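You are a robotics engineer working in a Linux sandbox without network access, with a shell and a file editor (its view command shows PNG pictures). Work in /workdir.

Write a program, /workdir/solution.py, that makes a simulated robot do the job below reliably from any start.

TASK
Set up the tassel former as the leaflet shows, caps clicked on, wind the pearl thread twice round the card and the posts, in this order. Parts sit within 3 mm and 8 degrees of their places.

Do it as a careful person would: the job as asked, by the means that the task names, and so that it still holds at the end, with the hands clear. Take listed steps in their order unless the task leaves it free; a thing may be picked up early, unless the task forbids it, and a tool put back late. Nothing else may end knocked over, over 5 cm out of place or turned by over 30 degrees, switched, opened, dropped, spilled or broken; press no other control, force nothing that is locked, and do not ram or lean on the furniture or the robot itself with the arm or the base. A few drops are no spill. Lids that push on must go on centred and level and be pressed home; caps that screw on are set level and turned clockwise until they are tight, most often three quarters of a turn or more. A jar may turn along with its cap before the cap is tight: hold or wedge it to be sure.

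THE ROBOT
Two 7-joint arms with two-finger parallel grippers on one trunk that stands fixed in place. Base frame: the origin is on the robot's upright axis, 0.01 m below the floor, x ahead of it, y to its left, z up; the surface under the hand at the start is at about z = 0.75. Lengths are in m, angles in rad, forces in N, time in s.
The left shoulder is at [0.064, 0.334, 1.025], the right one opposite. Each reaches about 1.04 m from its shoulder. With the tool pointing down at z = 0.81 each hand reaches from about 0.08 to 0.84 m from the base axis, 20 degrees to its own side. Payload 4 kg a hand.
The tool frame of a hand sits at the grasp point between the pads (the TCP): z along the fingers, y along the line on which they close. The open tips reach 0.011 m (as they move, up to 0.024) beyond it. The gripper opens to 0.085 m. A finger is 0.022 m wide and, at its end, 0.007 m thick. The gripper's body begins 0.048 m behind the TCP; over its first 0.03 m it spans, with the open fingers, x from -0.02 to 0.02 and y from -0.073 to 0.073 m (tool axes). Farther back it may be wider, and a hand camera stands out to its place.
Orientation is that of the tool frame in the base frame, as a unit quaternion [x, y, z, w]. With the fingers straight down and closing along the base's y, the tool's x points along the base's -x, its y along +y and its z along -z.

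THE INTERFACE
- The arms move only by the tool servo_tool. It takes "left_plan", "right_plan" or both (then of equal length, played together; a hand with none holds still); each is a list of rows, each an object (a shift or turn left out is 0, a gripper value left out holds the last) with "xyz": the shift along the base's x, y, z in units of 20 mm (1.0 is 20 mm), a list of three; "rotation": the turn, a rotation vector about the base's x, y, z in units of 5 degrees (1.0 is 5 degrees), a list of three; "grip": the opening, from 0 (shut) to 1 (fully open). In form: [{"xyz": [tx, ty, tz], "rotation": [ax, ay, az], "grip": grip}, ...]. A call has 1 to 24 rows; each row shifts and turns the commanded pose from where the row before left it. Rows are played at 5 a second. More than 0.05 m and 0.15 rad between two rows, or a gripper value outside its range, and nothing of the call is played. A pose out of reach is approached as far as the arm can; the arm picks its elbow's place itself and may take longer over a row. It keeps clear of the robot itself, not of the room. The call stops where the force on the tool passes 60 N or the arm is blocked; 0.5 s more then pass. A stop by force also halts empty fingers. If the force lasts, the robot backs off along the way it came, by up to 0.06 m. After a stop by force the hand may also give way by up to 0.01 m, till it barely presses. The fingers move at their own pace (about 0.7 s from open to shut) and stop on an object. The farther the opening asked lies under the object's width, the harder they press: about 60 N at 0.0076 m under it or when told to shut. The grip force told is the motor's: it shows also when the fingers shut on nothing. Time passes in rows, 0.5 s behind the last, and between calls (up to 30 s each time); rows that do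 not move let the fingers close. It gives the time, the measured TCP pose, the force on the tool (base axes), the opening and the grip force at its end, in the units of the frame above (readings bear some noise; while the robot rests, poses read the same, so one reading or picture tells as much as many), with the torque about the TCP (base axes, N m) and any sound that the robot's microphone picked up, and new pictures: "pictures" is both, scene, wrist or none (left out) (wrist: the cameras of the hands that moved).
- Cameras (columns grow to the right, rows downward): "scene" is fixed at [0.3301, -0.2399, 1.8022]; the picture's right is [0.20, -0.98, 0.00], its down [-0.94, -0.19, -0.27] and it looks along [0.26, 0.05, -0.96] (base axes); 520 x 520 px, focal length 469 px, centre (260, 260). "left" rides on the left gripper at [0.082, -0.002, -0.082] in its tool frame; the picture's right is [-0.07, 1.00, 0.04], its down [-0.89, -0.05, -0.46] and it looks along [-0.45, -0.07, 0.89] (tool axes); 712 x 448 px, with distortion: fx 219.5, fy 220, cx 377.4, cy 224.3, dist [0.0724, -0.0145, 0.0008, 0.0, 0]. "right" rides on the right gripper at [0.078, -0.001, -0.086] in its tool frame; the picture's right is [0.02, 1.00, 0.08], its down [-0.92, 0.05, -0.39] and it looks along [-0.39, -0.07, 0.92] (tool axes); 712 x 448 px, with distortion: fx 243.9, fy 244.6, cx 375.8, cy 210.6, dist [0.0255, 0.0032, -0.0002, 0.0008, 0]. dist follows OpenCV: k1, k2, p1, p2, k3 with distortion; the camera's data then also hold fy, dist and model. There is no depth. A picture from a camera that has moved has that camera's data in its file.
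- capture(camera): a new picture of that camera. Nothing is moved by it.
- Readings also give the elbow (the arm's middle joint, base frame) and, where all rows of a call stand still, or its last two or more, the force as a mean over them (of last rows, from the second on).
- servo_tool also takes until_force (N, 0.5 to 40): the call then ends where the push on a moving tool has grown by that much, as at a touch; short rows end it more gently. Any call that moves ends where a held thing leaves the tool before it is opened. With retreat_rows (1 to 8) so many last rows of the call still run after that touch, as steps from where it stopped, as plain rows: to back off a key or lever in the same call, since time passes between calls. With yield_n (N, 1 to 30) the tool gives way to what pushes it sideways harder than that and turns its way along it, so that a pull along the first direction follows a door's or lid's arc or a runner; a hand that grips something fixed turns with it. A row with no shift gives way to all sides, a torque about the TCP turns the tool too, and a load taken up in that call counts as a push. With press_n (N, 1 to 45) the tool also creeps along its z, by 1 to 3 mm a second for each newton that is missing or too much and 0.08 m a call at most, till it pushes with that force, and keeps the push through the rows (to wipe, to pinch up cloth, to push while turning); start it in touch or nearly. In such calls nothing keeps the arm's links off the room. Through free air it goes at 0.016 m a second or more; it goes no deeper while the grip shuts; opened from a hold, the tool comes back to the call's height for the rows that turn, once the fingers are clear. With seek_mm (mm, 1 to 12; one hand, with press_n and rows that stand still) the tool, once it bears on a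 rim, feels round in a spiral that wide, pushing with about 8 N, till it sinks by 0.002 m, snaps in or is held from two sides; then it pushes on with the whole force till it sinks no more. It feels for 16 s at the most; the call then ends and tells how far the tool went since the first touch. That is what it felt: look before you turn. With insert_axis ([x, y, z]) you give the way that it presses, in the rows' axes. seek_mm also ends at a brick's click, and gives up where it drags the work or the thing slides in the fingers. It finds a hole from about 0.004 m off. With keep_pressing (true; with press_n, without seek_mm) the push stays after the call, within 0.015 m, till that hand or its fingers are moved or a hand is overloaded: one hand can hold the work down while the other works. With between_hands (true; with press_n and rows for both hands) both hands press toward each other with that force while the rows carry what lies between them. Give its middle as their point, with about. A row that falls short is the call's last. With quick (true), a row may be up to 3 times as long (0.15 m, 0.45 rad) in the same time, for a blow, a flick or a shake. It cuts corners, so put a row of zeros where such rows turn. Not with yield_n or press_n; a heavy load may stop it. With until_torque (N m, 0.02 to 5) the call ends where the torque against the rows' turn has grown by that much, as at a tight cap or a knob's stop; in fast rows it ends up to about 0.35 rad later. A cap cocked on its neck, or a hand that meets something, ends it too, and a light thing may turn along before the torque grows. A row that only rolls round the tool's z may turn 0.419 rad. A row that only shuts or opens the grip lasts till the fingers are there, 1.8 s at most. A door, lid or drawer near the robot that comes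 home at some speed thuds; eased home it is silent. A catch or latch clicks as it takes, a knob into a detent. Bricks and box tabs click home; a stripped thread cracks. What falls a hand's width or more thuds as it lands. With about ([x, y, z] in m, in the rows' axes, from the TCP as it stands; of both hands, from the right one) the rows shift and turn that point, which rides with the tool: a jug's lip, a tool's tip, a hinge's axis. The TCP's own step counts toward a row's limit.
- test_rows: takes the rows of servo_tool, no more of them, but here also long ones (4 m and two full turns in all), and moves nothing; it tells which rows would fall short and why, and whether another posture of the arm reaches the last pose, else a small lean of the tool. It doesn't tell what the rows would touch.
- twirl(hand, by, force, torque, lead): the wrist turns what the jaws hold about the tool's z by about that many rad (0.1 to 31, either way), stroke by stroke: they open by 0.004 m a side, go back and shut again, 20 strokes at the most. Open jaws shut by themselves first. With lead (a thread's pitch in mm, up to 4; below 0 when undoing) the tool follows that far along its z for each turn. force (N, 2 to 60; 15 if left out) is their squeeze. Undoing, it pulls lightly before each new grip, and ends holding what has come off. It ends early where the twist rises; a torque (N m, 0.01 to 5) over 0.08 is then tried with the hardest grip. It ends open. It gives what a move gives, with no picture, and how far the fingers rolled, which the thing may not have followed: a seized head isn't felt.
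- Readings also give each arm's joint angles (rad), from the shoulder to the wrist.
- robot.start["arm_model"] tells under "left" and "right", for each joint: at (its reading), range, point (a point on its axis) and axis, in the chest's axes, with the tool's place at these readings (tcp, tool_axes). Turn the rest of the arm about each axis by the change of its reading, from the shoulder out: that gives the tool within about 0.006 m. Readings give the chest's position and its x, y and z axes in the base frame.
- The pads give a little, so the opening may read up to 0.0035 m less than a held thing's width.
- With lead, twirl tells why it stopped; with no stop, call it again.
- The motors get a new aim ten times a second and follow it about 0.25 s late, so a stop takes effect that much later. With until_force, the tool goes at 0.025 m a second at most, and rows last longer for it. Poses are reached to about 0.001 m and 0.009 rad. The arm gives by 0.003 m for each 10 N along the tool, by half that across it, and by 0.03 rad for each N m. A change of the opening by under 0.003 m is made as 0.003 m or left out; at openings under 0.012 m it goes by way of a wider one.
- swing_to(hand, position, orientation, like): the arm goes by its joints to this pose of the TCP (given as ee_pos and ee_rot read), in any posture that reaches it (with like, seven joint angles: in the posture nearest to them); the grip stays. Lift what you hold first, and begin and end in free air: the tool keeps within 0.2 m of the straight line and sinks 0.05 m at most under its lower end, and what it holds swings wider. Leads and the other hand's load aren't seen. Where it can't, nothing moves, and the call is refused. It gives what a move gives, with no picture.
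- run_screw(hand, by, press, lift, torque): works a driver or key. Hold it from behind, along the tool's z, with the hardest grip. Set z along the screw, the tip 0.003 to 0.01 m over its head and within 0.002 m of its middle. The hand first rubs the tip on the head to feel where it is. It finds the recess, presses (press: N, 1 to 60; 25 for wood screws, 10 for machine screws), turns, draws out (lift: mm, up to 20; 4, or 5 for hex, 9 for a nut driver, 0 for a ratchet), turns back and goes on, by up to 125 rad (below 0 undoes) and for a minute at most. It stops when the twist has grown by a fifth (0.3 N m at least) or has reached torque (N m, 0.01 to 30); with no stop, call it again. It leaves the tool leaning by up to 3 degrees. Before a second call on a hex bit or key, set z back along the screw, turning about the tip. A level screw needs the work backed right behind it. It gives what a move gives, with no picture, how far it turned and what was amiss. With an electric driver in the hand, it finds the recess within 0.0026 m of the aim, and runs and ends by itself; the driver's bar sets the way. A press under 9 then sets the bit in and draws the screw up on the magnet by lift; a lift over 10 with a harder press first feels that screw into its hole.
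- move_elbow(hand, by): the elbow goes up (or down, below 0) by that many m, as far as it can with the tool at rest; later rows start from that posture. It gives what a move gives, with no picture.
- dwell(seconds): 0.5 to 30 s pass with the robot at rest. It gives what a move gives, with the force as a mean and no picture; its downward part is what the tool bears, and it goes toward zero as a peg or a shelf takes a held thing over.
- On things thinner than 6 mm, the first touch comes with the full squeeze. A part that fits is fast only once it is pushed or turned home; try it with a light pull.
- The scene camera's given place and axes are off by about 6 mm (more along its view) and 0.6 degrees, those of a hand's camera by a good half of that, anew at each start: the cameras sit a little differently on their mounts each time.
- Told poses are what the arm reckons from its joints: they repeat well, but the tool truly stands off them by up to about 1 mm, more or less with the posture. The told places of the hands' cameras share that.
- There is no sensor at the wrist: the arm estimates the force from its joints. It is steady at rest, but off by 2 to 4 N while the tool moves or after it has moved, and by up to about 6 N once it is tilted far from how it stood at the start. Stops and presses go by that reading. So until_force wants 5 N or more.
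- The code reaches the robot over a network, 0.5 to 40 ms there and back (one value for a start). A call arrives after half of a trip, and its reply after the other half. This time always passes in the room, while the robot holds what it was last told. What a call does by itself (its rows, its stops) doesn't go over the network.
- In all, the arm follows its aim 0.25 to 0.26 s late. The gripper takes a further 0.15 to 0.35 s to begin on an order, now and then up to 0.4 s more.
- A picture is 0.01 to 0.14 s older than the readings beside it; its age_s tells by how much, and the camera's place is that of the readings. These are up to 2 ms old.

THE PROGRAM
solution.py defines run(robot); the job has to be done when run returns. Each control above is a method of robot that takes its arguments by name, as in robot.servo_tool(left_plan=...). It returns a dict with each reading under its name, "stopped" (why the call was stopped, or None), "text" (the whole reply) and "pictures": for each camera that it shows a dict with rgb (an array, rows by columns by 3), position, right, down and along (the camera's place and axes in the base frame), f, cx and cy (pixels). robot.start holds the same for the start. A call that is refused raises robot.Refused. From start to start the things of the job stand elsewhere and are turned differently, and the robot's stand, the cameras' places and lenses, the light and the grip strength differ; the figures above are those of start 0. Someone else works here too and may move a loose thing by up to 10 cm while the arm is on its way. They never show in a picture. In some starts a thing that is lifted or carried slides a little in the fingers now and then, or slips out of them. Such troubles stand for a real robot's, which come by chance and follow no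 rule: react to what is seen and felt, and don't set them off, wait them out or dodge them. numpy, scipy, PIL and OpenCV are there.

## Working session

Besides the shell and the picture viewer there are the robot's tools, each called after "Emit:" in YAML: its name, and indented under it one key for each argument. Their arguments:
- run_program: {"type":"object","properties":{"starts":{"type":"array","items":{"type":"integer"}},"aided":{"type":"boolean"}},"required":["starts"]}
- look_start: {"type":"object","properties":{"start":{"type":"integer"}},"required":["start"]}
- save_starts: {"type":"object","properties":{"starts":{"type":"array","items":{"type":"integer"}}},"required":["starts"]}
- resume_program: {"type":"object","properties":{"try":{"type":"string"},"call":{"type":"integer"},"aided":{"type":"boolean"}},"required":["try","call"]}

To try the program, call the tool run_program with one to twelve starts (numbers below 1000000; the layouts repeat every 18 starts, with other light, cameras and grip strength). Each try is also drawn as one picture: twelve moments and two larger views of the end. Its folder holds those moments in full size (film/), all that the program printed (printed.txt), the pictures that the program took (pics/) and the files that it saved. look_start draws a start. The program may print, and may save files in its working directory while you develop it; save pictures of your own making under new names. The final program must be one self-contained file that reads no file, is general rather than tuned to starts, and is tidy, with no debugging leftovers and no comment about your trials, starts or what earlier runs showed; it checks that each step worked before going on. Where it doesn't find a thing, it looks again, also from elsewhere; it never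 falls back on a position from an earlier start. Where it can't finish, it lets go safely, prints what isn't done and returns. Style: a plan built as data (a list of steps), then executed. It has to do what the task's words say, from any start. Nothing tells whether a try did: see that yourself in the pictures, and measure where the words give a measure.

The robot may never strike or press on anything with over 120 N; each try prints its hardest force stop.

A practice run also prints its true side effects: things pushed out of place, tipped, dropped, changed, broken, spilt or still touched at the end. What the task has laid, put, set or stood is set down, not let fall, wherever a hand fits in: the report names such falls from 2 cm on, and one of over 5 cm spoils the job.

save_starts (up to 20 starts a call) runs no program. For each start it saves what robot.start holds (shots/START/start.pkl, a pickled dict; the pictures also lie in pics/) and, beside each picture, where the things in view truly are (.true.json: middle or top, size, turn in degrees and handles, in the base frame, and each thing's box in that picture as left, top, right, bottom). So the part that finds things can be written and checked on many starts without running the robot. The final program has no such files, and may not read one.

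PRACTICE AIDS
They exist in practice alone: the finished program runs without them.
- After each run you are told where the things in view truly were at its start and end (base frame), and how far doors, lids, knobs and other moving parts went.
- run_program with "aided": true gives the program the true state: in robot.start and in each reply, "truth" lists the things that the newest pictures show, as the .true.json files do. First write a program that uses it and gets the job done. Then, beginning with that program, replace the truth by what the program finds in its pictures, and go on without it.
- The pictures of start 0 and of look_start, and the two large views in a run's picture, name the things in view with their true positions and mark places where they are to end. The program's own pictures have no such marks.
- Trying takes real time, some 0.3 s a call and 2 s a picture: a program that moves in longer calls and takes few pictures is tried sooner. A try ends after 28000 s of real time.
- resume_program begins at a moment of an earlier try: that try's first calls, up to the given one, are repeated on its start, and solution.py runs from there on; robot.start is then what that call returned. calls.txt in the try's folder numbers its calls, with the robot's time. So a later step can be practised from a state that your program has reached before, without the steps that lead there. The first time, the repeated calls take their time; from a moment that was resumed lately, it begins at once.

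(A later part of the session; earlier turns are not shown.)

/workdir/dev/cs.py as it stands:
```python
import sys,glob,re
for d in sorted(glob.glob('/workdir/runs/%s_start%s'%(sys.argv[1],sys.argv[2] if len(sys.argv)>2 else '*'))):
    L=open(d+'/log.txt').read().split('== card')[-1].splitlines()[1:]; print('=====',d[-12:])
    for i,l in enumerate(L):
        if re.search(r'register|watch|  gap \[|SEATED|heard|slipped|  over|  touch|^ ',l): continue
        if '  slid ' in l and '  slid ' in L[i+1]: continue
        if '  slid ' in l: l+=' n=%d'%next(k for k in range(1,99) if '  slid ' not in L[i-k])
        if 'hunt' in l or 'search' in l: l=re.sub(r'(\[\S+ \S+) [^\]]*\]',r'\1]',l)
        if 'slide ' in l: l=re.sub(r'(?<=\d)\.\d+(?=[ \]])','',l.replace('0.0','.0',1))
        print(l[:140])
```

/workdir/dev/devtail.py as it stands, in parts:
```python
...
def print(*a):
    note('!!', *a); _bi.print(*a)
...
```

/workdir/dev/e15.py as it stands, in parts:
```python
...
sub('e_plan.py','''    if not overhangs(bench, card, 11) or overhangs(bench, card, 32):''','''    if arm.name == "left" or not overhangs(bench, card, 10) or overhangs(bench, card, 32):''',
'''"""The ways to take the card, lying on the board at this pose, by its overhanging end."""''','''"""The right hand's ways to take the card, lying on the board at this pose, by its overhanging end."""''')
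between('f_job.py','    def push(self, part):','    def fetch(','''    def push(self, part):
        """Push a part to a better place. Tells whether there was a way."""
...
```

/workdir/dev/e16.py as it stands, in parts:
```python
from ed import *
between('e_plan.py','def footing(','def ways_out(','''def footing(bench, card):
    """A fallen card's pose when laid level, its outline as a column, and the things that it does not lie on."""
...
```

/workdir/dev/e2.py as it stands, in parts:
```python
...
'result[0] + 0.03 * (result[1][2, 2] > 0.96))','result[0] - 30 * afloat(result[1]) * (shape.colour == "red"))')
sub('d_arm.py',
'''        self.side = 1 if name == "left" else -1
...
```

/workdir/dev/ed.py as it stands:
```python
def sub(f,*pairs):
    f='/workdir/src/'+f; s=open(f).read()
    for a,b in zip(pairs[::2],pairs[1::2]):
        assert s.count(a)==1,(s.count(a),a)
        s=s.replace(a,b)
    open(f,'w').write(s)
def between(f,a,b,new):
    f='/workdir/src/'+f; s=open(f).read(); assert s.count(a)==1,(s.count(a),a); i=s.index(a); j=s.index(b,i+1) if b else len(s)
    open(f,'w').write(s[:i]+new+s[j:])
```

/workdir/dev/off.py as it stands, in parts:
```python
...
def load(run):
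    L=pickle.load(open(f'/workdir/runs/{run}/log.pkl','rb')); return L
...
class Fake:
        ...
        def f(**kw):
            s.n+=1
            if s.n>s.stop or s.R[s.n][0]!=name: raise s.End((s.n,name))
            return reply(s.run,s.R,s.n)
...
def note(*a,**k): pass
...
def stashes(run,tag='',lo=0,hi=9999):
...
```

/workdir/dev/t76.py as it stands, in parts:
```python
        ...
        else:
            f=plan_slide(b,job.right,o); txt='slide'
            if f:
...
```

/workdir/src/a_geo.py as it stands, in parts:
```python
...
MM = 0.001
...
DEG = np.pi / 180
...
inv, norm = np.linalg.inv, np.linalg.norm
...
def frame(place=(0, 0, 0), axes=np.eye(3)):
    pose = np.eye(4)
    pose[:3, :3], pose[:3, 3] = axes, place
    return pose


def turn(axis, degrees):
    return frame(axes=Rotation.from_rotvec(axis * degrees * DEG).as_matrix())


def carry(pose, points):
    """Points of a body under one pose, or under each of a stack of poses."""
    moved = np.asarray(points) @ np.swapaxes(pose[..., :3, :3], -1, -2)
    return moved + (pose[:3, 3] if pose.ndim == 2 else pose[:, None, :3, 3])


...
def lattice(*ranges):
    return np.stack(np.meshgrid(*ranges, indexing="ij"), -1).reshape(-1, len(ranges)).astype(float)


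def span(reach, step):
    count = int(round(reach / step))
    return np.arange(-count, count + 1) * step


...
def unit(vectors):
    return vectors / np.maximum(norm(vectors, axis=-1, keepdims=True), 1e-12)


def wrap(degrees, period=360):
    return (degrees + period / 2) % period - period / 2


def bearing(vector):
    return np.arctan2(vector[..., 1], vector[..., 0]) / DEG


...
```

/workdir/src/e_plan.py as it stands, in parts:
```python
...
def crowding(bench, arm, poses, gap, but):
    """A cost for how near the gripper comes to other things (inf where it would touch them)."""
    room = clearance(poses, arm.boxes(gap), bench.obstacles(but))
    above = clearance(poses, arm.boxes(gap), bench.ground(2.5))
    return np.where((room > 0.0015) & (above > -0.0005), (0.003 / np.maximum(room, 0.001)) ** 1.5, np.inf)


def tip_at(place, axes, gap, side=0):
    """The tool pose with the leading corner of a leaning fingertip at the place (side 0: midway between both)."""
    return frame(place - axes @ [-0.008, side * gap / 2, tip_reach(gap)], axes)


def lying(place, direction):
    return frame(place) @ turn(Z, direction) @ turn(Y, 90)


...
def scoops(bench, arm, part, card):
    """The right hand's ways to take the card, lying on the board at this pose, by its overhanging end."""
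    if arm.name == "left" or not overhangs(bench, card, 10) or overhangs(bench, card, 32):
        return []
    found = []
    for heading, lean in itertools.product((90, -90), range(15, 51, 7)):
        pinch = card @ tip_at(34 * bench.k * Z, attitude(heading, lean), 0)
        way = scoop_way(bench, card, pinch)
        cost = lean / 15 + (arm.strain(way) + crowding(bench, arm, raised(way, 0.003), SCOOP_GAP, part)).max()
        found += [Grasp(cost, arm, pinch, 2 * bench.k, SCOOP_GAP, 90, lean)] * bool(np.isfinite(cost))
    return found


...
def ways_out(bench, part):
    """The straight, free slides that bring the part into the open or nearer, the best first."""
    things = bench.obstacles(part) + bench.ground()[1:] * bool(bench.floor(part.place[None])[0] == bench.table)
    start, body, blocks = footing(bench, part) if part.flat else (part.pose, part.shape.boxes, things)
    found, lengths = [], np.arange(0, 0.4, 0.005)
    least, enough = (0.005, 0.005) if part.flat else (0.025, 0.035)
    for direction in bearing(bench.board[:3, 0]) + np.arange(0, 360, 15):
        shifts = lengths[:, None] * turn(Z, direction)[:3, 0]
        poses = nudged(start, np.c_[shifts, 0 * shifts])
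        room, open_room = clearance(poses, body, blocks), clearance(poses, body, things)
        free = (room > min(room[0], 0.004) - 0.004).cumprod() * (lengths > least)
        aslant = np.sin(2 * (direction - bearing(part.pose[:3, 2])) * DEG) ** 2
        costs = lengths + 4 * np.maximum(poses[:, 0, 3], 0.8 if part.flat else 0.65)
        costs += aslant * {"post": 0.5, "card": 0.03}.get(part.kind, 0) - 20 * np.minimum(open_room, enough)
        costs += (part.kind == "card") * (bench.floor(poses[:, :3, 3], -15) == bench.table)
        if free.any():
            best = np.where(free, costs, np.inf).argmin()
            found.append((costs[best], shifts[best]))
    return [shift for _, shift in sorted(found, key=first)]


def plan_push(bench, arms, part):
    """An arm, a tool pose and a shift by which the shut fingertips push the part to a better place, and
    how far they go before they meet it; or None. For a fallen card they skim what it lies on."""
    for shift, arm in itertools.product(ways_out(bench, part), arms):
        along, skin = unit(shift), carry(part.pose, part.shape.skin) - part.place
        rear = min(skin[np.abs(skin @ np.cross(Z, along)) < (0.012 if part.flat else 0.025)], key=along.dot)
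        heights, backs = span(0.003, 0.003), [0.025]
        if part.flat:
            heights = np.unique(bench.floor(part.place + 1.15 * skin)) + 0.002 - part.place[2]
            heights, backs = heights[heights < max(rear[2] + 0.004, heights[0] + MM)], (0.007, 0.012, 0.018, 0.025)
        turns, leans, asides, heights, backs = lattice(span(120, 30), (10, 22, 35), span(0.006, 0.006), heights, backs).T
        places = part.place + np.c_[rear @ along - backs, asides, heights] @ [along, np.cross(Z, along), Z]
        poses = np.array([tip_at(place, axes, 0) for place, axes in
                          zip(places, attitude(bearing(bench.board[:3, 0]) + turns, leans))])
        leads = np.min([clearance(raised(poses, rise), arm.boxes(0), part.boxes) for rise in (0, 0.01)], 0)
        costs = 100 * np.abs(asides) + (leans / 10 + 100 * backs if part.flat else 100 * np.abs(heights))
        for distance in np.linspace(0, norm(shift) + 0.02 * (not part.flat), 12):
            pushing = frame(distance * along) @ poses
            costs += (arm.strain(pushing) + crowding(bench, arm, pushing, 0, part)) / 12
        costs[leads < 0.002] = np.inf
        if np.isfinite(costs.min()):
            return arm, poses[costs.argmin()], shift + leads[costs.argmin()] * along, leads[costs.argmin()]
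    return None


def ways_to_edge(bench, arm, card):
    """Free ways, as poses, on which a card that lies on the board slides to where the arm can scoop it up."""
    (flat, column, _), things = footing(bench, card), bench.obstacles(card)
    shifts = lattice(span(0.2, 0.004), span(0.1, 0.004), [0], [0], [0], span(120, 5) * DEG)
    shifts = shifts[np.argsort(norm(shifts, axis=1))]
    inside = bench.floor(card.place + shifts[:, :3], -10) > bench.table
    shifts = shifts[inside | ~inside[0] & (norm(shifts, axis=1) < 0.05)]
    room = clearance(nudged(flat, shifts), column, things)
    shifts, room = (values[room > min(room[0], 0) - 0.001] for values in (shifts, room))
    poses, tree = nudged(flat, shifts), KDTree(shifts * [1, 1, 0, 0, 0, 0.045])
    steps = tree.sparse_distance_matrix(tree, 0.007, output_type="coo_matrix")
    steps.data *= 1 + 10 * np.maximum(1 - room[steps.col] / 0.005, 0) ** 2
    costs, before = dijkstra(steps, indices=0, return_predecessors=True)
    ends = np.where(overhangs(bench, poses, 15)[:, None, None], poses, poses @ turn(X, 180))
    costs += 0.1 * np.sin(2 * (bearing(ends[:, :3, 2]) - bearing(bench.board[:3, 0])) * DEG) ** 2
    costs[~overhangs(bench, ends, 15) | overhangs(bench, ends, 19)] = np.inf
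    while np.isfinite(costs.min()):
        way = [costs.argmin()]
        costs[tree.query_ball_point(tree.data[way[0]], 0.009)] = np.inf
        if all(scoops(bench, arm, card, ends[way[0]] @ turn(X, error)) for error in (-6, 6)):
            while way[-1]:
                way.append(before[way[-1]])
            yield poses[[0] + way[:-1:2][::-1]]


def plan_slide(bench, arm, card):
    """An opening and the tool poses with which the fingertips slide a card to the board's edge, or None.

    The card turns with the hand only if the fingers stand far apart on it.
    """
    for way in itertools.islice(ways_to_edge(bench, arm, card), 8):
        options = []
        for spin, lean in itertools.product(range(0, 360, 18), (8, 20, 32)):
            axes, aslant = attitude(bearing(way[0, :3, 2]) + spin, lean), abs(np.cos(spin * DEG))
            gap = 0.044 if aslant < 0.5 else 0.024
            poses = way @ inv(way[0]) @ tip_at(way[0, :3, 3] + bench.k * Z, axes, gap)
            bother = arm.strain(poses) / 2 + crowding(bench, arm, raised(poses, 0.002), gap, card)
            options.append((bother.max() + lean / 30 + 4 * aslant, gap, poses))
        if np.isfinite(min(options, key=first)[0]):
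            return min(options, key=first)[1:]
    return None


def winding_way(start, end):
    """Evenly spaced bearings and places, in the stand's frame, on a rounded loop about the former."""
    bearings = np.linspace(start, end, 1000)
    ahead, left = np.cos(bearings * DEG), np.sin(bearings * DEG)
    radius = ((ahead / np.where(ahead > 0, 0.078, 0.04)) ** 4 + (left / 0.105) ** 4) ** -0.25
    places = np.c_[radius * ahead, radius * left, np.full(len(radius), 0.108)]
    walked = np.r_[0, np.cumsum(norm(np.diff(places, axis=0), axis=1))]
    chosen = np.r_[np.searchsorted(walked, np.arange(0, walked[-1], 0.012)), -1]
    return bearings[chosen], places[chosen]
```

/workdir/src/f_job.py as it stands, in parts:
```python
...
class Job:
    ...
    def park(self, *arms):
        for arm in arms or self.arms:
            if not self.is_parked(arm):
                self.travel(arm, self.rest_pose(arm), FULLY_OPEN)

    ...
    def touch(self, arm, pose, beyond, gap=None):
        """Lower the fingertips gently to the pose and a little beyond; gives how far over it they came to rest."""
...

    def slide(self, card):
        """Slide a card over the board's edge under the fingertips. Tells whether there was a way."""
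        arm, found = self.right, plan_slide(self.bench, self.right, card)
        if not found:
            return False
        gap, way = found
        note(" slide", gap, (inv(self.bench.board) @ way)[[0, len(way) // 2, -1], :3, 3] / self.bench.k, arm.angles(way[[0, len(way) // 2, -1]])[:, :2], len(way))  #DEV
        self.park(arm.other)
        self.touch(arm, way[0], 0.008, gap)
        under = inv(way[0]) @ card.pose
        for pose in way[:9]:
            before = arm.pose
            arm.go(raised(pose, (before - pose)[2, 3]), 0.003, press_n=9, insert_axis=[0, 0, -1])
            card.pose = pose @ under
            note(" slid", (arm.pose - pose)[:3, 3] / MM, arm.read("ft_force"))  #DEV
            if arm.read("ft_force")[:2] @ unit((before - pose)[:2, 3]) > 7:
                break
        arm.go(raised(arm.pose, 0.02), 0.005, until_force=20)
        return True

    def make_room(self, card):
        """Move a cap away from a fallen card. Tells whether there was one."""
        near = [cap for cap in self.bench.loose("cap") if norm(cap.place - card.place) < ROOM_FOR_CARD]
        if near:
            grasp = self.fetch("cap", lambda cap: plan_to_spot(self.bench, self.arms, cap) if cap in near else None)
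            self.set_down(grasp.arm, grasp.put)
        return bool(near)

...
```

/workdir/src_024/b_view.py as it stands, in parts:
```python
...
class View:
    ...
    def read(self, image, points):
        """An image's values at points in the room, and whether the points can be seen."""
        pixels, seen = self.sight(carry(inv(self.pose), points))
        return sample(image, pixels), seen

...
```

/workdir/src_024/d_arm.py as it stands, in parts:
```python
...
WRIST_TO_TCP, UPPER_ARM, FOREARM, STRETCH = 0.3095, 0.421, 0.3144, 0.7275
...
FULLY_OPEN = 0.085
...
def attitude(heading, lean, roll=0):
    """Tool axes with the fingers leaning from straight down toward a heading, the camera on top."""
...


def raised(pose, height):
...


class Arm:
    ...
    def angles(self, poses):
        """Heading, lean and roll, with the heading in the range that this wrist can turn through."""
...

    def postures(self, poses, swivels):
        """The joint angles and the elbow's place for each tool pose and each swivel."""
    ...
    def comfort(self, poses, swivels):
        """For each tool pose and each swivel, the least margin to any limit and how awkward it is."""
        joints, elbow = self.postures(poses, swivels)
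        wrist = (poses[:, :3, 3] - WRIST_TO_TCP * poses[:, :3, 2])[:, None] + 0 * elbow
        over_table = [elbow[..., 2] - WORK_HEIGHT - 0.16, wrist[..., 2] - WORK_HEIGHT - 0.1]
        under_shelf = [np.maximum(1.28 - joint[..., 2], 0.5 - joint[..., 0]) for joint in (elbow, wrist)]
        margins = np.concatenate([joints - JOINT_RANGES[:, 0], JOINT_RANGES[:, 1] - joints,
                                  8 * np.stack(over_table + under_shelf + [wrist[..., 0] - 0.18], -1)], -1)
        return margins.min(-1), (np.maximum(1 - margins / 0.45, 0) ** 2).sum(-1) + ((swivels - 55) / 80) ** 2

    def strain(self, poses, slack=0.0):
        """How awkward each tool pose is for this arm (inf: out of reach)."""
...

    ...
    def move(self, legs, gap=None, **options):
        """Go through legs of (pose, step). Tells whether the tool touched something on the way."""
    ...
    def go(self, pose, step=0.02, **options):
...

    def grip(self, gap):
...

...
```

```bash
cd /workdir/dev; for s in 24 25 27; do python3 cs.py 030 $s | grep -v "^#[0-9]*  \(gap\|lower\|held\)" | head -70 | cut -c1-125; done
```

```text
===== /030_start24
#150 inspect card [0.70] <-1.3 -0.3 -0.8 y-1 t2/2>
#150  plan True right 0.90 [88.2 25.0 2.2] 25.2 15.9 0
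#158 !! TEST: fingers opened on purpose at way 125
#173 hunt card [0.55 0.53] <-1.9 -1.4 -1.1 y-1 t1/1>
#180 inspect card [0.69] <-1.3 -0.6 -0.5 y-1 t1/1>
#180  plan True right 0.90 [88.2 25.0 0.45] 25.3 15.9 0
#188 !! TEST: fingers opened on purpose at way 170
#203 hunt card [0.49 0.75] <-1.2 -1.2 -1.2 y1 t90/90>
#209 inspect card [-0.06 0.74] <-0.9 -1.0 -1.7 y4 t89/90>
#209  push right [30.4 -119.5 42.0] [28.4 35.0] [-67.0 123.9 0.00] 10.9
#214  pushed [-67.3 124.0 0.41] [2.1 1.80 0.40]
#222 inspect card [-0.19 -0.18] <-13.3 95.6 11.4 y-79 t96/89>
#222  search [0.32 0.33] <-1.9 -12.0 0.5 y1 t89/89>
#228 inspect card [0.76 0.17] <-0.8 -1.2 0.2 y0 t89/89>
#228  push right [-46.9 1.91 2.1] [-1.59 22.0] [-1.71 -61.8 0.00] 6.8
#233  pushed [-0.97 -61.8 0.20] [0.70 0.20 -0.40]
#242 inspect card [0.84 0.09] <-1.3 -0.7 -0.7 y0 t90/90>
#242  slide .04 [[-36 -111 26] [-62 -99 26] [-99 -96 26]] [[0 20] [45 20] [95 20]] 11
#253  slid [-0.60 -0.49 0.57] [3.6 -2.7 8.8] n=9
#265 inspect card [0.25 -0.02] <-47.3 4.4 -1.3 y-1 t91/90>
#265  search [0.92 0.49] <-0.9 -0.5 -0.9 y-1 t90/90>
#272 inspect card [0.88 0.15] <-1.1 -0.4 -0.5 y-1 t90/90>
#272  slide .04 [[-39 -110 26] [-60 -102 26] [-98 -99 26]] [[-0 20] [49 20] [99 20]] 12
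#283  slid [0.06 0.84 0.39] [4.0 -2.0 8.5] n=9
#295 inspect card [0.05 0.10] <-22.3 17.1 24.9 y-20 t90/90>
#295  search [0.88 0.43] <-0.6 -1.2 -0.6 y-1 t91/90>
#303 inspect card [0.87 0.16] <-0.6 -1.2 -0.7 y-1 t90/90>
#303  slide .04 [[-41 -110 26] [-62 -102 26] [-100 -99 26]] [[-0 20] [44 20] [94 20]] 11
#314  slid [0.62 0.71 0.42] [3.4 -2.6 8.0] n=9
#326 inspect card [0.04 -0.02] <-46.4 18.6 0.1 y-0 t91/90>
#326  search [0.89 0.53] <-0.7 -0.9 -0.4 y-0 t90/90>
#334 inspect card [0.88 0.14] <-0.8 -0.8 -0.7 y-0 t91/90>
#334  slide .04 [[-43 -109 26] [-64 -97 26] [-98 -102 26]] [[-1 20] [53 20] [93 20]] 12
#345  slid [0.49 1.02 0.32] [4.4 -0.90 8.3] n=9
#357 inspect card [0.00 0.18] <-26.7 21.0 25.2 y-6 t91/90>
#357  search [0.88 0.44] <-0.7 -0.6 -0.5 y-0 t90/90>
#365 inspect card [0.87 0.15] <-0.7 -0.6 -0.4 y-0 t90/90>
#365  slide .04 [[-45 -109 26] [-62 -101 26] [-100 -102 26]] [[-1 20] [48 20] [93 20]] 12
#376  slid [0.51 1.11 0.84] [4.0 -1.40 6.7] n=9
#388 inspect card [0.04 0.16] <-26.1 14.3 25.0 y-8 t91/90>
#388  search [0.88 0.45] <-0.7 -1.5 -0.7 y-0 t90/90>
#396 inspect card [0.88 0.15] <-0.8 -1.4 -0.5 y-0 t91/90>
#396  slide .04 [[-46 -109 26] [-59 -105 26] [-97 -102 26]] [[-1 20] [48 20] [93 20]] 11
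#407  slid [-0.56 0.81 0.75] [3.3 -0.80 7.8] n=9
#411 !! card in the grooves: the card does not come to lie as needed
#424 inspect card [0.25 0.08] <-46.9 0.4 -2.4 y-1 t91/90>
#424  search [0.89 0.56] <-1.0 -1.1 -0.8 y-1 t90/90>
#432 inspect card [0.87 0.10] <-0.9 -1.1 -0.6 y-1 t90/90>
#432 !! 58, in attempt
RuntimeError: enough

#432 END clock 944.2 cpu 155.2 wall 1052.9
===== /030_start25
#171 inspect card [0.63] <0.5 -0.3 0.1 y0 t1/0>
#171  plan True right 0.99 [89.1 25.0 -0.98] 24.8 15.9 0
#178 !! TEST: fingers opened on purpose at way 218
#193 hunt card [0.55 0.24] <0.1 -0.9 -0.6 y-3 t89/90>
#199 inspect card [0.13 0.62] <-0.4 -0.9 -0.0 y57 t90/90>
#199  push right [-25.2 -112.0 24.1] [-0.88 10.0] [27.8 -49.9 0.00] 7.2
#203  pushed [28.1 -50.0 -0.24] [-0.60 0.70 -0.60]
#210 inspect card [-0.01 0.12] <-10.2 -40.4 24.7 y39 t81/90>
#210  search [0.72 0.14] <0.1 -0.6 -0.2 y-1 t90/90>
#217 inspect card [0.77 0.06] <-0.0 -0.8 -0.4 y-1 t90/90>
#217  slide .04 [[37 -164 26] [5 -233 26] [-94 -231 26]] [[-1 8] [-71 8] [-81 8]] 26
#226  slid [-0.00 0.64 0.28] [0.10 7.1 8.9] n=7
#236 inspect card [0.74 -0.02] <-0.2 -0.9 -0.4 y-0 t90/90>
#236  slide .04 [[33 -215 26] [-18 -234 26] [-94 -235 26]] [[-6 8] [-86 8] [-76 8]] 20
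#247  slid [0.87 1.04 0.22] [2.3 2.8 6.4] n=9
#258 inspect card [0.78 0.11] <0.0 -0.4 -0.5 y1 t90/90>
#258  slide .04 [[12 -236 26] [-34 -234 26] [-93 -231 26]] [[-34 8] [-89 8] [-74 8]] 17
#269  slid [0.50 -0.26 -0.11] [8.5 0.30 8.4] n=9
#280 inspect card [0.03 0.16] <-18.0 7.0 19.9 y10 t92/90>
#280  search [0.75 0.25] <0.3 -1.0 -0.1 y-1 t91/90>
#286 inspect card [0.76 0.20] <0.2 -1.1 -0.3 y-0 t90/90>
#286  slide .04 [[-4 -235 26] [-42 -248 26] [-96 -233 26]] [[-58 8] [-58 8] [-88 8]] 13
#297  slid [-1.17 -0.08 0.66] [5.2 -4.8 8.1] n=9
#308 inspect card [0.76 0.06] <-0.2 -0.4 -0.5 y-0 t90/90>
#308  slide .04 [[-60 -228 26] [-37 -155 26] [-97 -169 26]] [[-60 8] [-10 8] [-85 8]] 22
#318  slid [0.78 -1.18 0.17] [-0.80 -7.5 8.5] n=8
#328 inspect card [0.14 0.15] <-1.5 17.5 18.2 y-25 t85/90>
#328  search [0.74 0.42] <0.4 -1.1 -0.3 y0 t90/90>
#328  slide .04 [[-57 -206 26] [-72 -223 26] [-96 -223 26]] [[131 8] [111 8] [91 8]] 7
#336  slid [1.24 -1.24 0.53] [7.4 1.30 11.2] n=5
#349 inspect card [0.76 -0.12] <-0.3 -1.0 -0.4 y-0 t90/90>
#349 !! 58, in attempt
RuntimeError: enough

#349 END clock 759.4 cpu 133.6 wall 883.6
===== /030_start27
#153 inspect card [0.58] <0.1 0.0 -0.4 y-1 t2/2>
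#153  plan True right 0.94 [91.4 25.0 1.84] 25.3 16.0 0
#161 !! TEST: fingers opened on purpose at way 50
#179 hunt card [0.67 0.59] <0.5 0.7 -0.9 y-1 t79/104>
#185 inspect card [0.60 0.08] <0.2 0.6 -0.2 y-0 t76/104>
#185  push right [18.7 -183.5 20.0] [1.60 10.0] [-31.6 7.5 0.00] 22.4
#189  pushed [-32.4 7.2 0.63] [0.10 1.50 -1.30]
#201 inspect card [0.67 0.06] <0.2 0.2 -0.3 y-0 t90/90>
#201  slide .04 [[-52 -160 25] [-72 -159 25] [-97 -159 25]] [[91 8] [86 8] [91 8]] 7
#209  slid [1.15 0.00 0.84] [5.4 0.50 9.3] n=6
#210 !! card in the grooves: the right arm did not get where it should
#229 inspect card [0.58 -0.08] <-0.1 0.6 -0.8 y0 t90/90>
#229  slide .04 [[-77 -158 25] [-89 -158 25] [-97 -157 25]] [[92 8] [92 8] [92 8]] 4
#234  slid [1.19 -0.05 1.00] [1.10 -0.10 10.4] n=3
#235 !! card in the grooves: the right arm did not get where it should
#253 inspect card [0.59 -0.18] <0.2 0.4 -0.5 y-0 t89/90>
#253  slide .04 [[-79 -157 25] [-87 -157 25] [-96 -156 25]] [[92 8] [92 8] [92 8]] 3
#258  slid [1.82 -0.26 0.21] [4.1 1.80 9.8] n=3
#272 inspect card [0.65 -0.11] <-0.0 0.3 -0.5 y0 t89/90>
#272  slide .04 [[-89 -156 25] [-97 -156 25] [-97 -156 25]] [[92 8] [92 8] [92 8]] 2
#276  slid [3.4 0.11 0.34] [4.7 1.60 8.2] n=2
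#290 inspect card [0.65 -0.05] <-0.4 0.5 -0.5 y0 t89/90>
#290  plan True right 4.8 True 43 16.0 0
#290 !! card in the grooves: there is no free way for the right hand
#306 inspect card [0.65 -0.17] <-0.6 0.4 -0.7 y0 t89/90>
#306  plan True right 4.8 True 43 16.0 0
#306 !! card in the grooves: there is no free way for the right hand
#324 inspect card [0.65 -0.13] <-0.6 0.5 -0.4 y-0 t89/90>
#324  plan True right 5.1 True 29 16.0 0
#335 !! TEST: fingers opened on purpose at way 255
#352 hunt card [0.51 0.23] <0.0 0.6 -0.2 y0 t89/90>
#359 inspect card [0.62 0.11] <-0.1 0.4 -0.5 y-0 t90/90>
#359  slide .04 [[88 -3 25] [21 102 25] [-101 102 25]] [[25 8] [90 8] [100 8]] 31
#370  slid [-0.47 -1.53 0.33] [1.60 -7.6 9.6] n=9
#383 inspect card [0.68 0.17] <-0.6 -0.3 -0.5 y0 t90/90>
#383  slide .04 [[76 49 25] [0 103 25] [-98 85 25]] [[24 8] [94 8] [99 8]] 25
#389  slid [1.55 -1.76 1.10] [1.80 -3.7 7.7] n=4
#390 !! card in the grooves: the right arm did not get where it should
#406 inspect card [0.20 0.02] <-4.0 7.5 -0.6 y0 t90/90>
#406  search [0.08 0.62] <-0.6 0.4 -0.7 y0 t90/90>
#406  slide .04 [[77 52 25] [-7 102 25] [-97 85 25]] [[25 8] [95 8] [95 8]] 24
#417  slid [0.73 0.58 0.55] [3.9 -2.6 10.0] n=9
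#428 inspect card [0.12 -0.07] <-21.2 6.3 -1.4 y-90 t88/90>
#428  search [0.72 0.10] <0.2 0.4 -0.6 y0 t90/90>
#434 inspect card [0.69 0.10] <0.0 0.3 -0.3 y0 t90/90>
#434  slide .04 [[57 88 25] [-23 105 25] [-98 87 25]] [[28 8] [88 8] [93 8]] 20
#445  slid [1.34 0.49 0.34] [5.8 2.2 8.2] n=9
#456 inspect card [-0.10 -0.18] <-46.9 -4.4 0.4 y82 t92/90>
#456  search [0.63 0.49] <-0.2 0.5 -0.5 y0 t90/90>
#463 inspect card [0.67 0.06] <-0.4 0.4 -0.7 y0 t90/90>
#463  slide .04 [[47 95 25] [-21 108 25] [-95 110 25]] [[31 8] [86 8] [91 8]] 19
#474  slid [0.37 0.68 0.51] [5.1 -0.10 7.3] n=9
#485 inspect card [-0.11 -0.20] <-46.4 -6.4 0.0 y79 t90/90>
#485  search [0.65 0.30] <-0.2 0.1 -0.6 y-0 t90/90>
#491 inspect card [0.69 0.04] <-0.2 0.0 -0.5 y-0 t90/90>
#491  slide .04 [[43 99 25] [-25 103 25] [-100 97 25]] [[34 8] [89 8] [99 8]] 19
#497  slid [-0.90 2.8 -1.65] [1.40 0.40 8.8] n=4
#498 !! card in the grooves: the right arm did not get where it should
#507 !! Not done: card in the grooves
#507 END clock 1227.3 cpu 206.2 wall 1280.2
```

```bash
cd /workdir/dev; cat > e17.py <<'EOF'
from ed import *
sub('d_arm.py','''        wrist = (poses[:, :3, 3] - WRIST_TO_TCP * poses[:, :3, 2])[:, None] + 0 * elbow
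''','''        wound = (-self.side * self.angles(poses)[:, :1] - 70) * DEG
        joints[..., 6] = wound + wrap(joints[..., 6] - wound, 2 * np.pi)
        wrist = (poses[:, :3, 3] - WRIST_TO_TCP * poses[:, :3, 2])[:, None] + 0 * elbow
''')
EOF
python3 e17.py; grep -n "def wrap" -A3 ../src/a_geo.py; grep -n "^OTHER_THINGS" ../src/*.py; grep -n "def gripper_boxes" -A22 ../src/a_geo.py;  grep -n "def tip_reach" -A4 ../src/a_geo.py; grep -n "def nudged" -A8 ../src/a_geo.py; grep -n "def flat" -A4 ../src/*.py
cat > t78.py <<'EOF'
from off import *
for st in (20,22,24,25,27,28):
    for s,job,V,o in stashes('030_%d'%st,'plan card',0,999):
        b=job.bench
        if st==20:
            for a in job.arms: print([ (h,a.postures(frame([.6,.1*a.side,.8],attitude(-a.side*h,10))[None],55)[0][0,0,6].round(2)) for h in (-60,0,70,140,200)])
        b.parts=[p for p in b.parts if p.kind!='cap']
        print(st,b.board[:2,3])
        for a in job.arms:
            a.name='x'; out=[]
            for px,py,d0 in [(-120,y,180) for y in (100,0,-100,-200)]+[(x,-240,270) for x in (-100,-40,40)]:
                r=''
                for d in (-45,-30,-15,0,15,30,45):
                    u=turn(Z,d0+d)[:3,0]; c=np.array([px,py,1])-u*(22-12*abs(np.tan(d*DEG)))
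                    g=scoops(b,a,o,lying(carry(b.board,c*b.k),bearing(b.board[:3,0])+d0+d))
                    r+=str(min(9,int(min(x.cost for x in g)))) if g else '.'
                out.append(r)
            print('  ',*out)
        break
EOF
python3 t78.py
```

```text
71:def wrap(degrees, period=360):
72-    return (degrees + period / 2) % period - period / 2
73-
74-
../src/c_bench.py:19:OTHER_THINGS = 430
255:def gripper_boxes(gap, camera):
256-    """The gripper at this opening, with its camera and wrist, as boxes in the tool frame."""
257-    tip, boxes = tip_reach(gap), []
258-    for side in (-1, 1):
259-        def link(a, b, width, thickness):
260-            a, b = np.array([0, side * a[0], a[1]]), np.array([0, side * b[0], b[1]])
261-            along = unit(b - a)
262-            axes = np.c_[X, np.cross(along, X), along]
263-            boxes.append((frame((a + b) / 2, axes), np.array([width, thickness, norm(b - a) / 2])))
264-        y = gap / 2
265-        link((y + 0.00375, tip), (y + 0.00375, tip - 0.0375), 0.011, 0.00375)
266-        link((y + 0.006, tip - 0.008), (y + 0.011, tip - 0.04), 0.008, 0.005)
267-        link((y + 0.003, tip - 0.042), (y + 0.032, tip - 0.052), 0.0135, 0.009)
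268-        link((y + 0.007, tip - 0.042), (0.0127, -0.078), 0.0195, 0.007)
269-        link((y + 0.0255, tip - 0.051), (0.055 + 0.3 * y, -0.085), 0.0135, 0.007)
270-    boxes.append((frame([0, 0, -0.063]), np.array([0.02, 0.02, 0.015])))
271-    boxes.append((frame([0, 0, -0.112]), np.array([0.038, 0.045, 0.039])))
272-    boxes.append((frame([0, 0, -0.24]), np.array([0.047, 0.047, 0.09])))
273-    boxes.append((frame(camera - [0, 0, 0.015]), np.array([0.025, 0.035, 0.025])))
274-    return boxes
232:def tip_reach(gap):
233-    """How far the fingertips stand beyond the TCP at this opening."""
234-    return np.sqrt(0.0575 ** 2 - (gap / 2 - 0.0055) ** 2) - 0.0332
235-
236-
45:def nudged(pose, steps, axes=np.eye(3)):
46-    """The pose after a shift and a turn about its own origin, both along the given axes."""
47-    steps = np.asarray(steps, float)
48-    out = np.broadcast_to(pose, steps.shape[:-1] + (4, 4)).copy()
49-    out[..., :3, :3] = Rotation.from_rotvec(steps[..., 3:] @ axes.T).as_matrix() @ pose[..., :3, :3]
50-    out[..., :3, 3] += steps[..., :3] @ axes.T
51-    return out
52-
53-
../src/c_bench.py:38:    def flat(self):
../src/c_bench.py-39-        return self.kind == "card" and abs(self.pose[2, 0]) > 0.55
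../src/c_bench.py-40-
../src/c_bench.py-41-    @property
../src/c_bench.py-42-    def boxes(self):
[(-60, np.float64(-2.21)), (0, np.float64(-1.25)), (70, np.float64(0.2)), (140, np.float64(1.61)), (200, np.float64(2.62))]
[(-60, np.float64(-2.21)), (0, np.float64(-1.25)), (70, np.float64(0.2)), (140, np.float64(1.61)), (200, np.float64(2.62))]
20 [ 0.62 -0.13]
   1111.42 112..43 1....43 2...... ....... ....... 3......
   2221111 2211111 2111111 1111112 3...... 2...... .......
22 [ 0.7 -0.1]
   1111222 1112222 11.3222 1.42232 34..... 24..... 24.....
   2221111 1111111 1111111 1111123 ....... ....... .......
24 [ 0.66 -0.15]
   1112322 112.422 1..5322 2..42.. 4...... 35..... 24.....
   2221111 2111111 2111111 2111122 ....... ....... .......
25 [ 0.67 -0.07]
   1111222 1112422 11..422 1...... ....... 3...... 24.....
   2221111 2211111 2111111 1111111 2...... 2...... 3......
27 [ 0.63 -0.24]
   11...33 1...532 2..5322 3..32.2 35..... 34..... 35.....
   2211111 1111111 1111123 111123. ....... ....... .......
28 [ 0.61 -0.15]
   1112.42 11...43 1...532 2...... ....... ....... 24.....
   2221111 2211111 1111111 111112. 3...... 3...... .......
```

```bash
cd /workdir/dev; grep -H "plan True \(left\|right\) [0-9.]* True" ../runs/02[5-9]_*/log.txt | cut -c9-100 | awk -F: '{c[$1]++; if(c[$1]<3) print}'; grep -h "stop" ../runs/030_start27/log.txt | tail -5; python3 - <<'EOF'
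import pickle
R=pickle.load(open('/workdir/runs/030_start27/rec.pkl','rb'))
for i in (210,235,390): print(R[i][2]['stopped'],[ (k,v) for k,v in R[i][2].items() if 'reach' in k])
EOF
```

```text
#210    heard/stop None stopped in row 4 (right hand): the held thing left the tool;
#235    heard/stop None stopped in row 4 (right hand): the held thing left the tool;
#390    heard/stop None stopped in row 4 (right hand): the held thing left the tool;
#498    heard/stop None stopped in row 3 (right hand): the held thing left the tool;
stopped in row 4 (right hand): the held thing left the tool; the commanded pose is now the measured one []
stopped in row 4 (right hand): the held thing left the tool; the commanded pose is now the measured one []
stopped in row 4 (right hand): the held thing left the tool; the commanded pose is now the measured one []
```

```bash
cd /workdir/dev; grep -H "plan True left" ../runs/02[5-9]_*/log.txt | grep " 16.0 " | cut -c9-120 | head; grep -H "left arm" ../runs/02[5-9]_*/log.txt | cut -c9-140 | head -5
```

```text
028_start22/log.txt:#42  plan True left 2.9 [-85.6 55.0 -1.77] 55.1 16.0 0
029_start20/log.txt:#243  plan True left 4.2 [83.0 -0.00 -90.0] 22 16.0 0
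029_start28/log.txt:#234  plan True left 4.7 [-143.7 -0.00 90.0] 29 16.0 0
029_start28/log.txt:#288  plan True left 4.5 [-134.3 -0.00 90.0] 29 16.0 0
029_start20/log.txt:#253 !! card in the grooves: the left arm has no posture for its way
```

```bash
cd /workdir/dev; sed -n '/^#243  plan/,$p' ../runs/029_start20/log.txt | head -12 | cut -c1-130; echo; sed -n '/^#234  plan/,$p' ../runs/029_start28/log.txt | head -6 | cut -c1-130;echo; sed -n '/^#288  plan/,$p' ../runs/029_start28/log.txt | head -6 | cut -c1-130; cat > t79.py <<'EOF'
from off import *
R=pickle.load(open('/workdir/runs/029_start20/rec.pkl','rb'))
for s,job,V,o in stashes('029_20','plan card',243,243):
    a=job.left
    for i in range(243,min(258,len(R))):
        name,kw,q=R[i]
        if 'left_ee_pos' not in q: continue
        P=frame(q['left_ee_pos'],Rotation.from_quat(q['left_ee_rot']).as_matrix())
        print(i,name,len(kw.get('left_plan',[])),P[:3,3],a.angles(P),np.array(q['left_joint angles']),np.array(q['left_elbow']))
EOF
python3 t79.py
```

```text
#243  plan True left 4.2 [83.0 -0.00 -90.0] 22 16.0 0
#253 !! card in the grooves: the left arm has no posture for its way
#254 !! card in the grooves: there is no free way for the left hand
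#254 !! card in the grooves: there is no free way for the left hand
#254 !! card in the grooves: there is no free way for the left hand
#254 !! card in the grooves: there is no free way for the left hand
#254 !! card in the grooves: there is no free way for the left hand
#254 !! card in the grooves: there is no free way for the left hand
#254 !! card in the grooves: there is no free way for the left hand
#254 !! card in the grooves: there is no free way for the left hand
#254 !! card in the grooves: there is no free way for the left hand
#254 !! card in the grooves: there is no free way for the left hand

#234  plan True left 4.7 [-143.7 -0.00 90.0] 29 16.0 0
#238  touch [0.25 -0.38 -1.07] [5.4 0.20 1.50]
#240  gap 1.90 1.96
#244 !! TEST: fingers opened on purpose at way 113
#245    heard/stop thud None
#247 !! card in the grooves: the card slipped out of the fingers

#288  plan True left 4.5 [-134.3 -0.00 90.0] 29 16.0 0
#292  touch [-0.10 0.90 -1.04] [5.8 -0.90 0.50]
#294  gap 1.90 1.96
#297    heard/stop None stopped in row 20 (left hand): the held thing left the tool;
#297 !! card in the grooves: the card slipped out of the fingers
#305  register <0.4 0.5 -0.4 y0 t0/0> [0.64 0.63]
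244 servo_tool 0 [0.47 0.42 0.99] [ 0.07 22.48 -0.25] [-1.26  0.97 -1.92  2.01  1.19  1.33 -0.9 ] [0.15 0.66 1.27]
245 move_elbow 0 [0.47 0.42 0.99] [ 0.07 22.48 -0.25] [-1.24  1.01 -1.95  2.01  1.21  1.38 -0.92] [0.16 0.67 1.25]
246 servo_tool 18 [0.53 0.18 0.92] [ 24.25  22.42 -20.09] [-0.56  0.92 -1.53  2.07  1.53  1.07 -2.11] [0.33 0.52 1.29]
247 move_elbow 0 [0.53 0.18 0.92] [ 24.24  22.39 -20.19] [-0.49  1.28 -1.86  2.08  1.68  1.56 -2.11] [0.41 0.53 1.15]
248 servo_tool 7 [0.53 0.08 0.89] [ 35.17  22.42 -28.73] [-0.19  1.32 -1.71  2.06  1.91  1.61 -2.59] [0.46 0.42 1.13]
249 servo_tool 2 [0.52 0.05 0.88] [ 38.26  22.31 -31.43] [-0.09  1.33 -1.66  2.06  1.97  1.64 -2.75] [0.46 0.38 1.13]
250 move_elbow 0 [0.52 0.05 0.88] [ 38.15  22.22 -31.35] [-0.05  1.51 -1.83  2.06  2.06  1.87 -2.65] [0.48 0.36 1.06]
251 servo_tool 2 [0.51 0.   0.87] [ 42.6   22.23 -35.24] [ 0.07  1.44 -1.67  2.04  2.1   1.81 -2.89] [0.48 0.31 1.09]
252 move_elbow 0 [0.51 0.   0.87] [ 42.61  22.09 -35.17] [ 0.09  1.52 -1.76  2.03  2.15  1.91 -2.83] [0.48 0.3  1.05]
253 servo_tool 1 [ 0.5  -0.03  0.86] [ 45.83  22.42 -37.42] [ 0.18  1.5  -1.66  1.99  2.17  1.9  -2.97] [0.47 0.27 1.06]
254 servo_tool 4 [ 0.5  -0.03  0.91] [ 45.71  22.3  -37.44] [ 0.17  1.34 -1.68  1.96  2.03  1.84 -2.96] [0.47 0.27 1.13]
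```

```bash
cd /workdir/dev; cat > e18.py <<'EOF'
from ed import *
sub('e_plan.py','''    """The right hand's ways to take the card, lying on the board at this pose, by its overhanging end."""
    if arm.name == "left" or not overhangs''','''    """The ways to take the card, lying on the board at this pose, by its overhanging end."""
    if not overhangs''',
'''def ways_to_edge(bench, arm, card):
    """Free ways, as poses, on which a card that lies on the board slides to where the arm can scoop it up."""''',
'''def ways_to_edge(bench, arms, card):
    """Free ways, as poses, on which a card that lies on the board slides to where it can be scooped up."""''',
'''        if all(scoops(bench, arm, card, ends[way[0]] @ turn(X, error)) for error in (-6, 6)):''',
'''        if any(all(scoops(bench, arm, card, ends[way[0]] @ turn(X, error)) for error in (-6, 6)) for arm in arms):''',
'''        turns, leans, asides, heights, backs = lattice(span(120, 30), (10, 22, 35), span(0.006, 0.006), heights, backs).T
''','''        turns, leans, asides, heights, backs = lattice(span(120, 30), (10, 22, 35), span(6, 6) * MM, heights, backs).T
''')
between('e_plan.py','def plan_slide(','def winding_way(','''def plan_slide(bench, arms, card):
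    """An arm, an opening, whether to press, and tool poses that slide a card toward the board's edge; or None.

    The fingers lead it loosely between them, for as long as it goes along with them that way. Where
    they don't fit beside it, they press on it, far apart so that it turns with the hand.
    """
    for way in itertools.islice(ways_to_edge(bench, arms, card), 8):
        options, legs = [], (inv(way[:-1]) @ way[1:])[:, :3, 3]
        holds = [(2 + lean / 30 + 4 * abs(np.cos(spin * DEG)), 0.024 if abs(wrap(spin, 180)) < 60 else 0.044, spin,
                  lean, 8) for spin, lean in lattice(range(0, 360, 18), (8, 20, 32))]
        for spin, size, loose_axis in ((0, 48, 2), (90, 80, 1), (180, 48, 2), (270, 80, 1)):
            count = (np.abs(legs[:, loose_axis].cumsum()) < 0.01).cumprod().sum()
            if count > 2:
                holds.append((5 / count, min(size * bench.k + 0.005, FULLY_OPEN), spin, 0, count))
        for arm, (cost, gap, spin, lean, count) in itertools.product(arms, holds):
            start = tip_at(way[0, :3, 3], attitude(bearing(way[0, :3, 2]) + spin, lean), gap)
            poses = way[:count + 1] @ inv(way[0]) @ start
            bother = arm.strain(poses) / 2 + crowding(bench, arm, raised(poses, 0.002), gap, card) / 2
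            options.append((cost + bother.max(), arm, gap, lean > 0, poses))
        if np.isfinite(min(options, key=first)[0]):
            return min(options, key=first)[1:]
    return None


''')
between('f_job.py','    def slide(','    def make_room(','''    def slide(self, card):
        """Slide a card toward the board's edge with the fingertips. Tells whether there was a way."""
        found = plan_slide(self.bench, self.arms, card)
        if not found:
            return False
        arm, gap, pressed, way = found
        note(" slide", arm.name, gap, pressed, (inv(self.bench.board) @ way)[[0, len(way) // 2, -1], :3, 3] / self.bench.k, arm.angles(way[[0, len(way) // 2, -1]])[:, :2], len(way))  #DEV
        self.park(arm.other)
        higher, under = self.touch(arm, way[0], 0.008, gap) + 0.0003, inv(way[0]) @ card.pose
        if pressed:
            for pose in way:
                onward = (pose - arm.pose)[:3, 3]
                arm.go(raised(pose, -onward[2]), 0.003, press_n=9, insert_axis=[0, 0, -1])
                note(" slid", (arm.pose - pose)[:3, 3] / MM, arm.read("ft_force"))  #DEV
                if arm.read("ft_force")[:2] @ unit(onward[:2]) < -7:
                    break
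        else:
            arm.move([(raised(pose, higher), 0.005) for pose in way], until_force=6)
            note(" led", (arm.pose - way[-1])[:3, 3] / MM, arm.read("ft_force"), arm.reading["stopped"])  #DEV
        card.pose = raised(arm.pose, -higher) @ under
        arm.go(raised(arm.pose, 0.02), 0.005, until_force=20)
        arm.grip(gap + 0.006)
        return True

''')
EOF
python3 e18.py; grep -n "^inv\|import" ../src/a_geo.py; grep -n '"card"' ../src/a_geo.py ../src/c_bench.py | head
python3 - <<'EOF'
s=open('t76.py').read()
s=s.replace("f=plan_slide(b,job.right,o); txt='slide'","f=plan_slide(b,job.arms,o); txt='slide'\n            if f: txt=f[0].name+(' press' if f[2] else ' cage'); f=f[1],f[3]")
open('t76.py','w').write(s)
EOF
python3 t76.py 027_23:65 029_20:210 029_24:295 029_28:204 030_20:191 030_20:216 030_22:295 030_28:211 030_24:242 030_25:217 030_25:286 030_25:308 030_27:201 030_27:229 030_27:359 030_27:463
```

```text
7:import contextlib
8:import copy
9:import itertools
10:from typing import Callable, NamedTuple
12:import cv2
13:import numpy as np
14:from scipy import ndimage, signal
15:from scipy.sparse.csgraph import dijkstra
16:from scipy.spatial import KDTree
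17:from scipy.spatial.transform import Rotation
24:inv, norm = np.linalg.inv, np.linalg.norm
../src/c_bench.py:13:    "card": [(np.eye(4), 180), (turn(Y, 90), 180), (turn(X, 90), 180)],
../src/c_bench.py:39:        return self.kind == "card" and abs(self.pose[2, 0]) > 0.55
../src/c_bench.py:166:        for card in self.loose("card"):
../src/c_bench.py:268:                poses = self.guesses(shape, spot, posture, 0.012 if kind in ("collar", "card") else 0.004, 0.004)[0]
```

View /workdir/v/a.png

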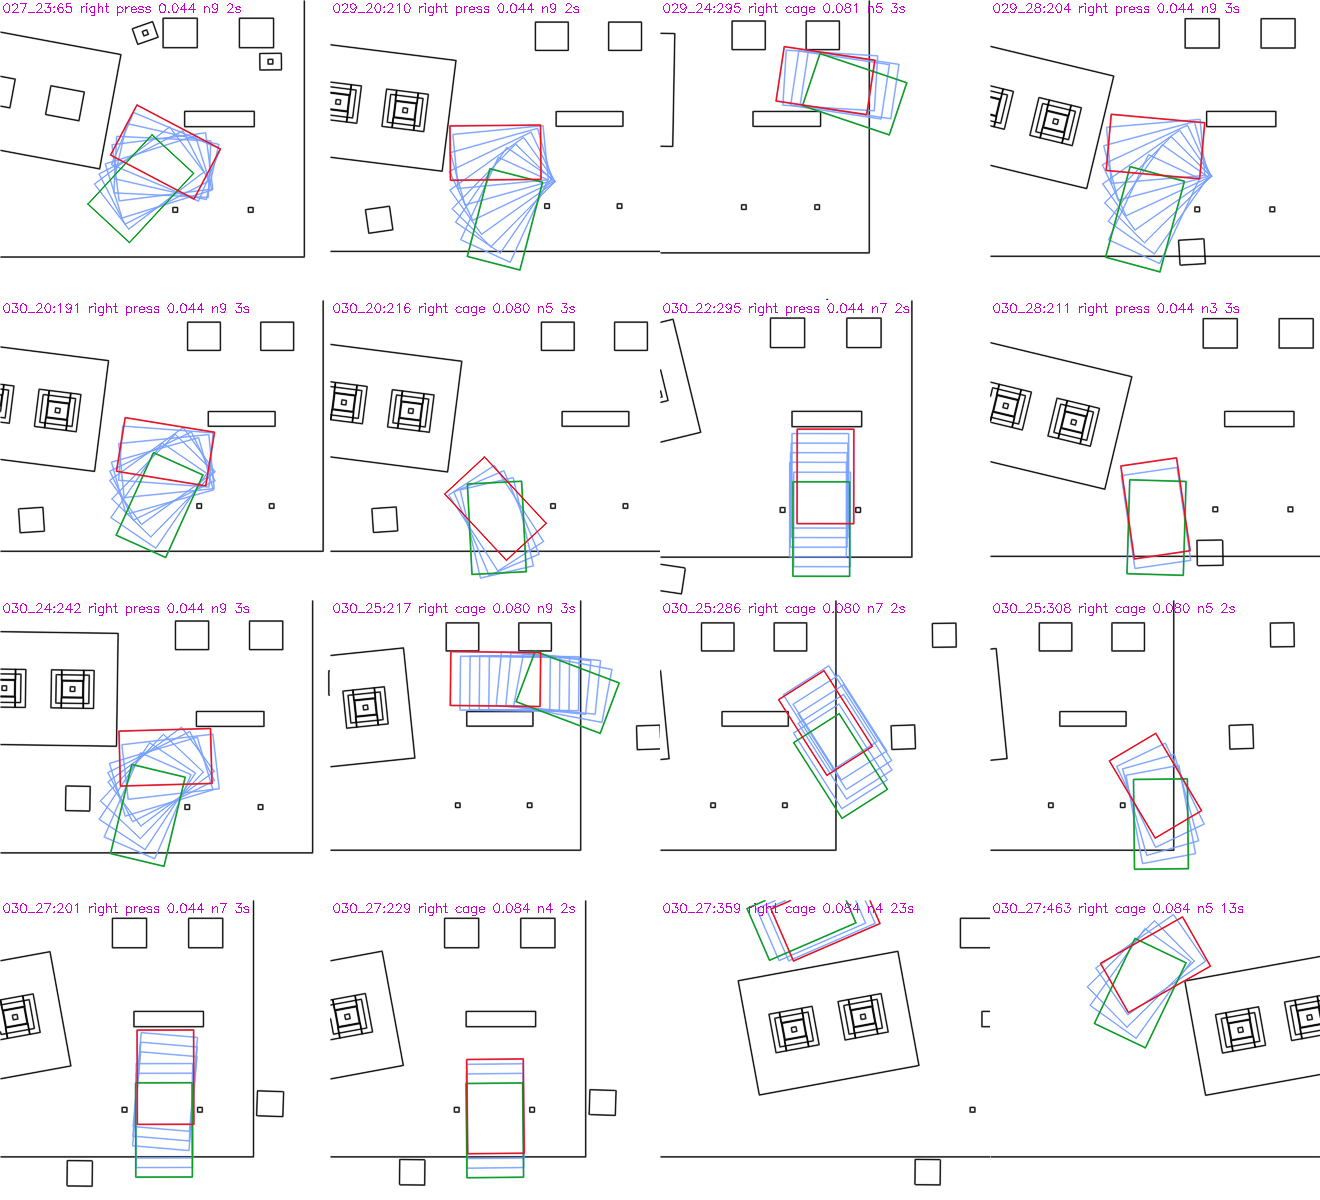

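```bash
cd /workdir/dev; cat > e19.py <<'EOF'
from ed import *
between('e_plan.py','    for way in itertools.islice(ways_to_edge(','def winding_way(','''    holds = [(2 + lean / 30 + 4 * abs(np.cos(spin * DEG)), 0.024 if abs(wrap(spin, 180)) < 60 else 0.044, spin, lean,
              0 * Z) for spin, lean in lattice(range(0, 360, 18), (8, 20, 32))]
    holds += [(0, min(size * bench.k + 0.005, FULLY_OPEN), spin + flip, 0, loose)
              for spin, size, loose in ((0, 48, Z), (90, 80, Y)) for flip in (0, 180)]
    for way in itertools.islice(ways_to_edge(bench, arms, card), 8):
        options, walked = [], (inv(way[:-1]) @ way[1:])[:, :3, 3].cumsum(0)
        for arm, (cost, gap, spin, lean, loose) in itertools.product(arms, holds):
            poses = way @ inv(way[0]) @ tip_at(way[0, :3, 3], attitude(bearing(way[0, :3, 2]) + spin, lean), gap)
            bother = (arm.strain(poses) + crowding(bench, arm, raised(poses, 0.002), gap, card) / 2) / 2
            count = (np.isfinite(bother) & (np.abs(np.r_[0, walked @ loose]) < 0.012)).cumprod().sum()
            if count > 1:
                options.append((cost + bother[:count].max() + 5 / (count - 1), arm, gap, lean > 0, poses[:count]))
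        if options:
            return min(options, key=first)[1:]
    return None


''')
sub('e_plan.py','yield poses[[0] + way[:-1:2][::-1]]','yield poses[[0] + way[:-1:2][:-9:-1]]',
'"""Free ways, as poses, on which a card that lies on the board slides to where it can be scooped up."""',
'"""The first poses of free ways on which a card that lies on the board slides to where it can be scooped up."""',
'least, enough = (0.005, 0.005) if','least, enough = (0.005, 0.012) if')
EOF
python3 e19.py; python3 t76.py 027_23:65 029_20:210 029_28:204 030_20:191 030_22:295 030_28:211 030_24:242 030_27:201 030_20:173 030_22:207 030_24:209 030_25:199
```

```text
(no output)
```

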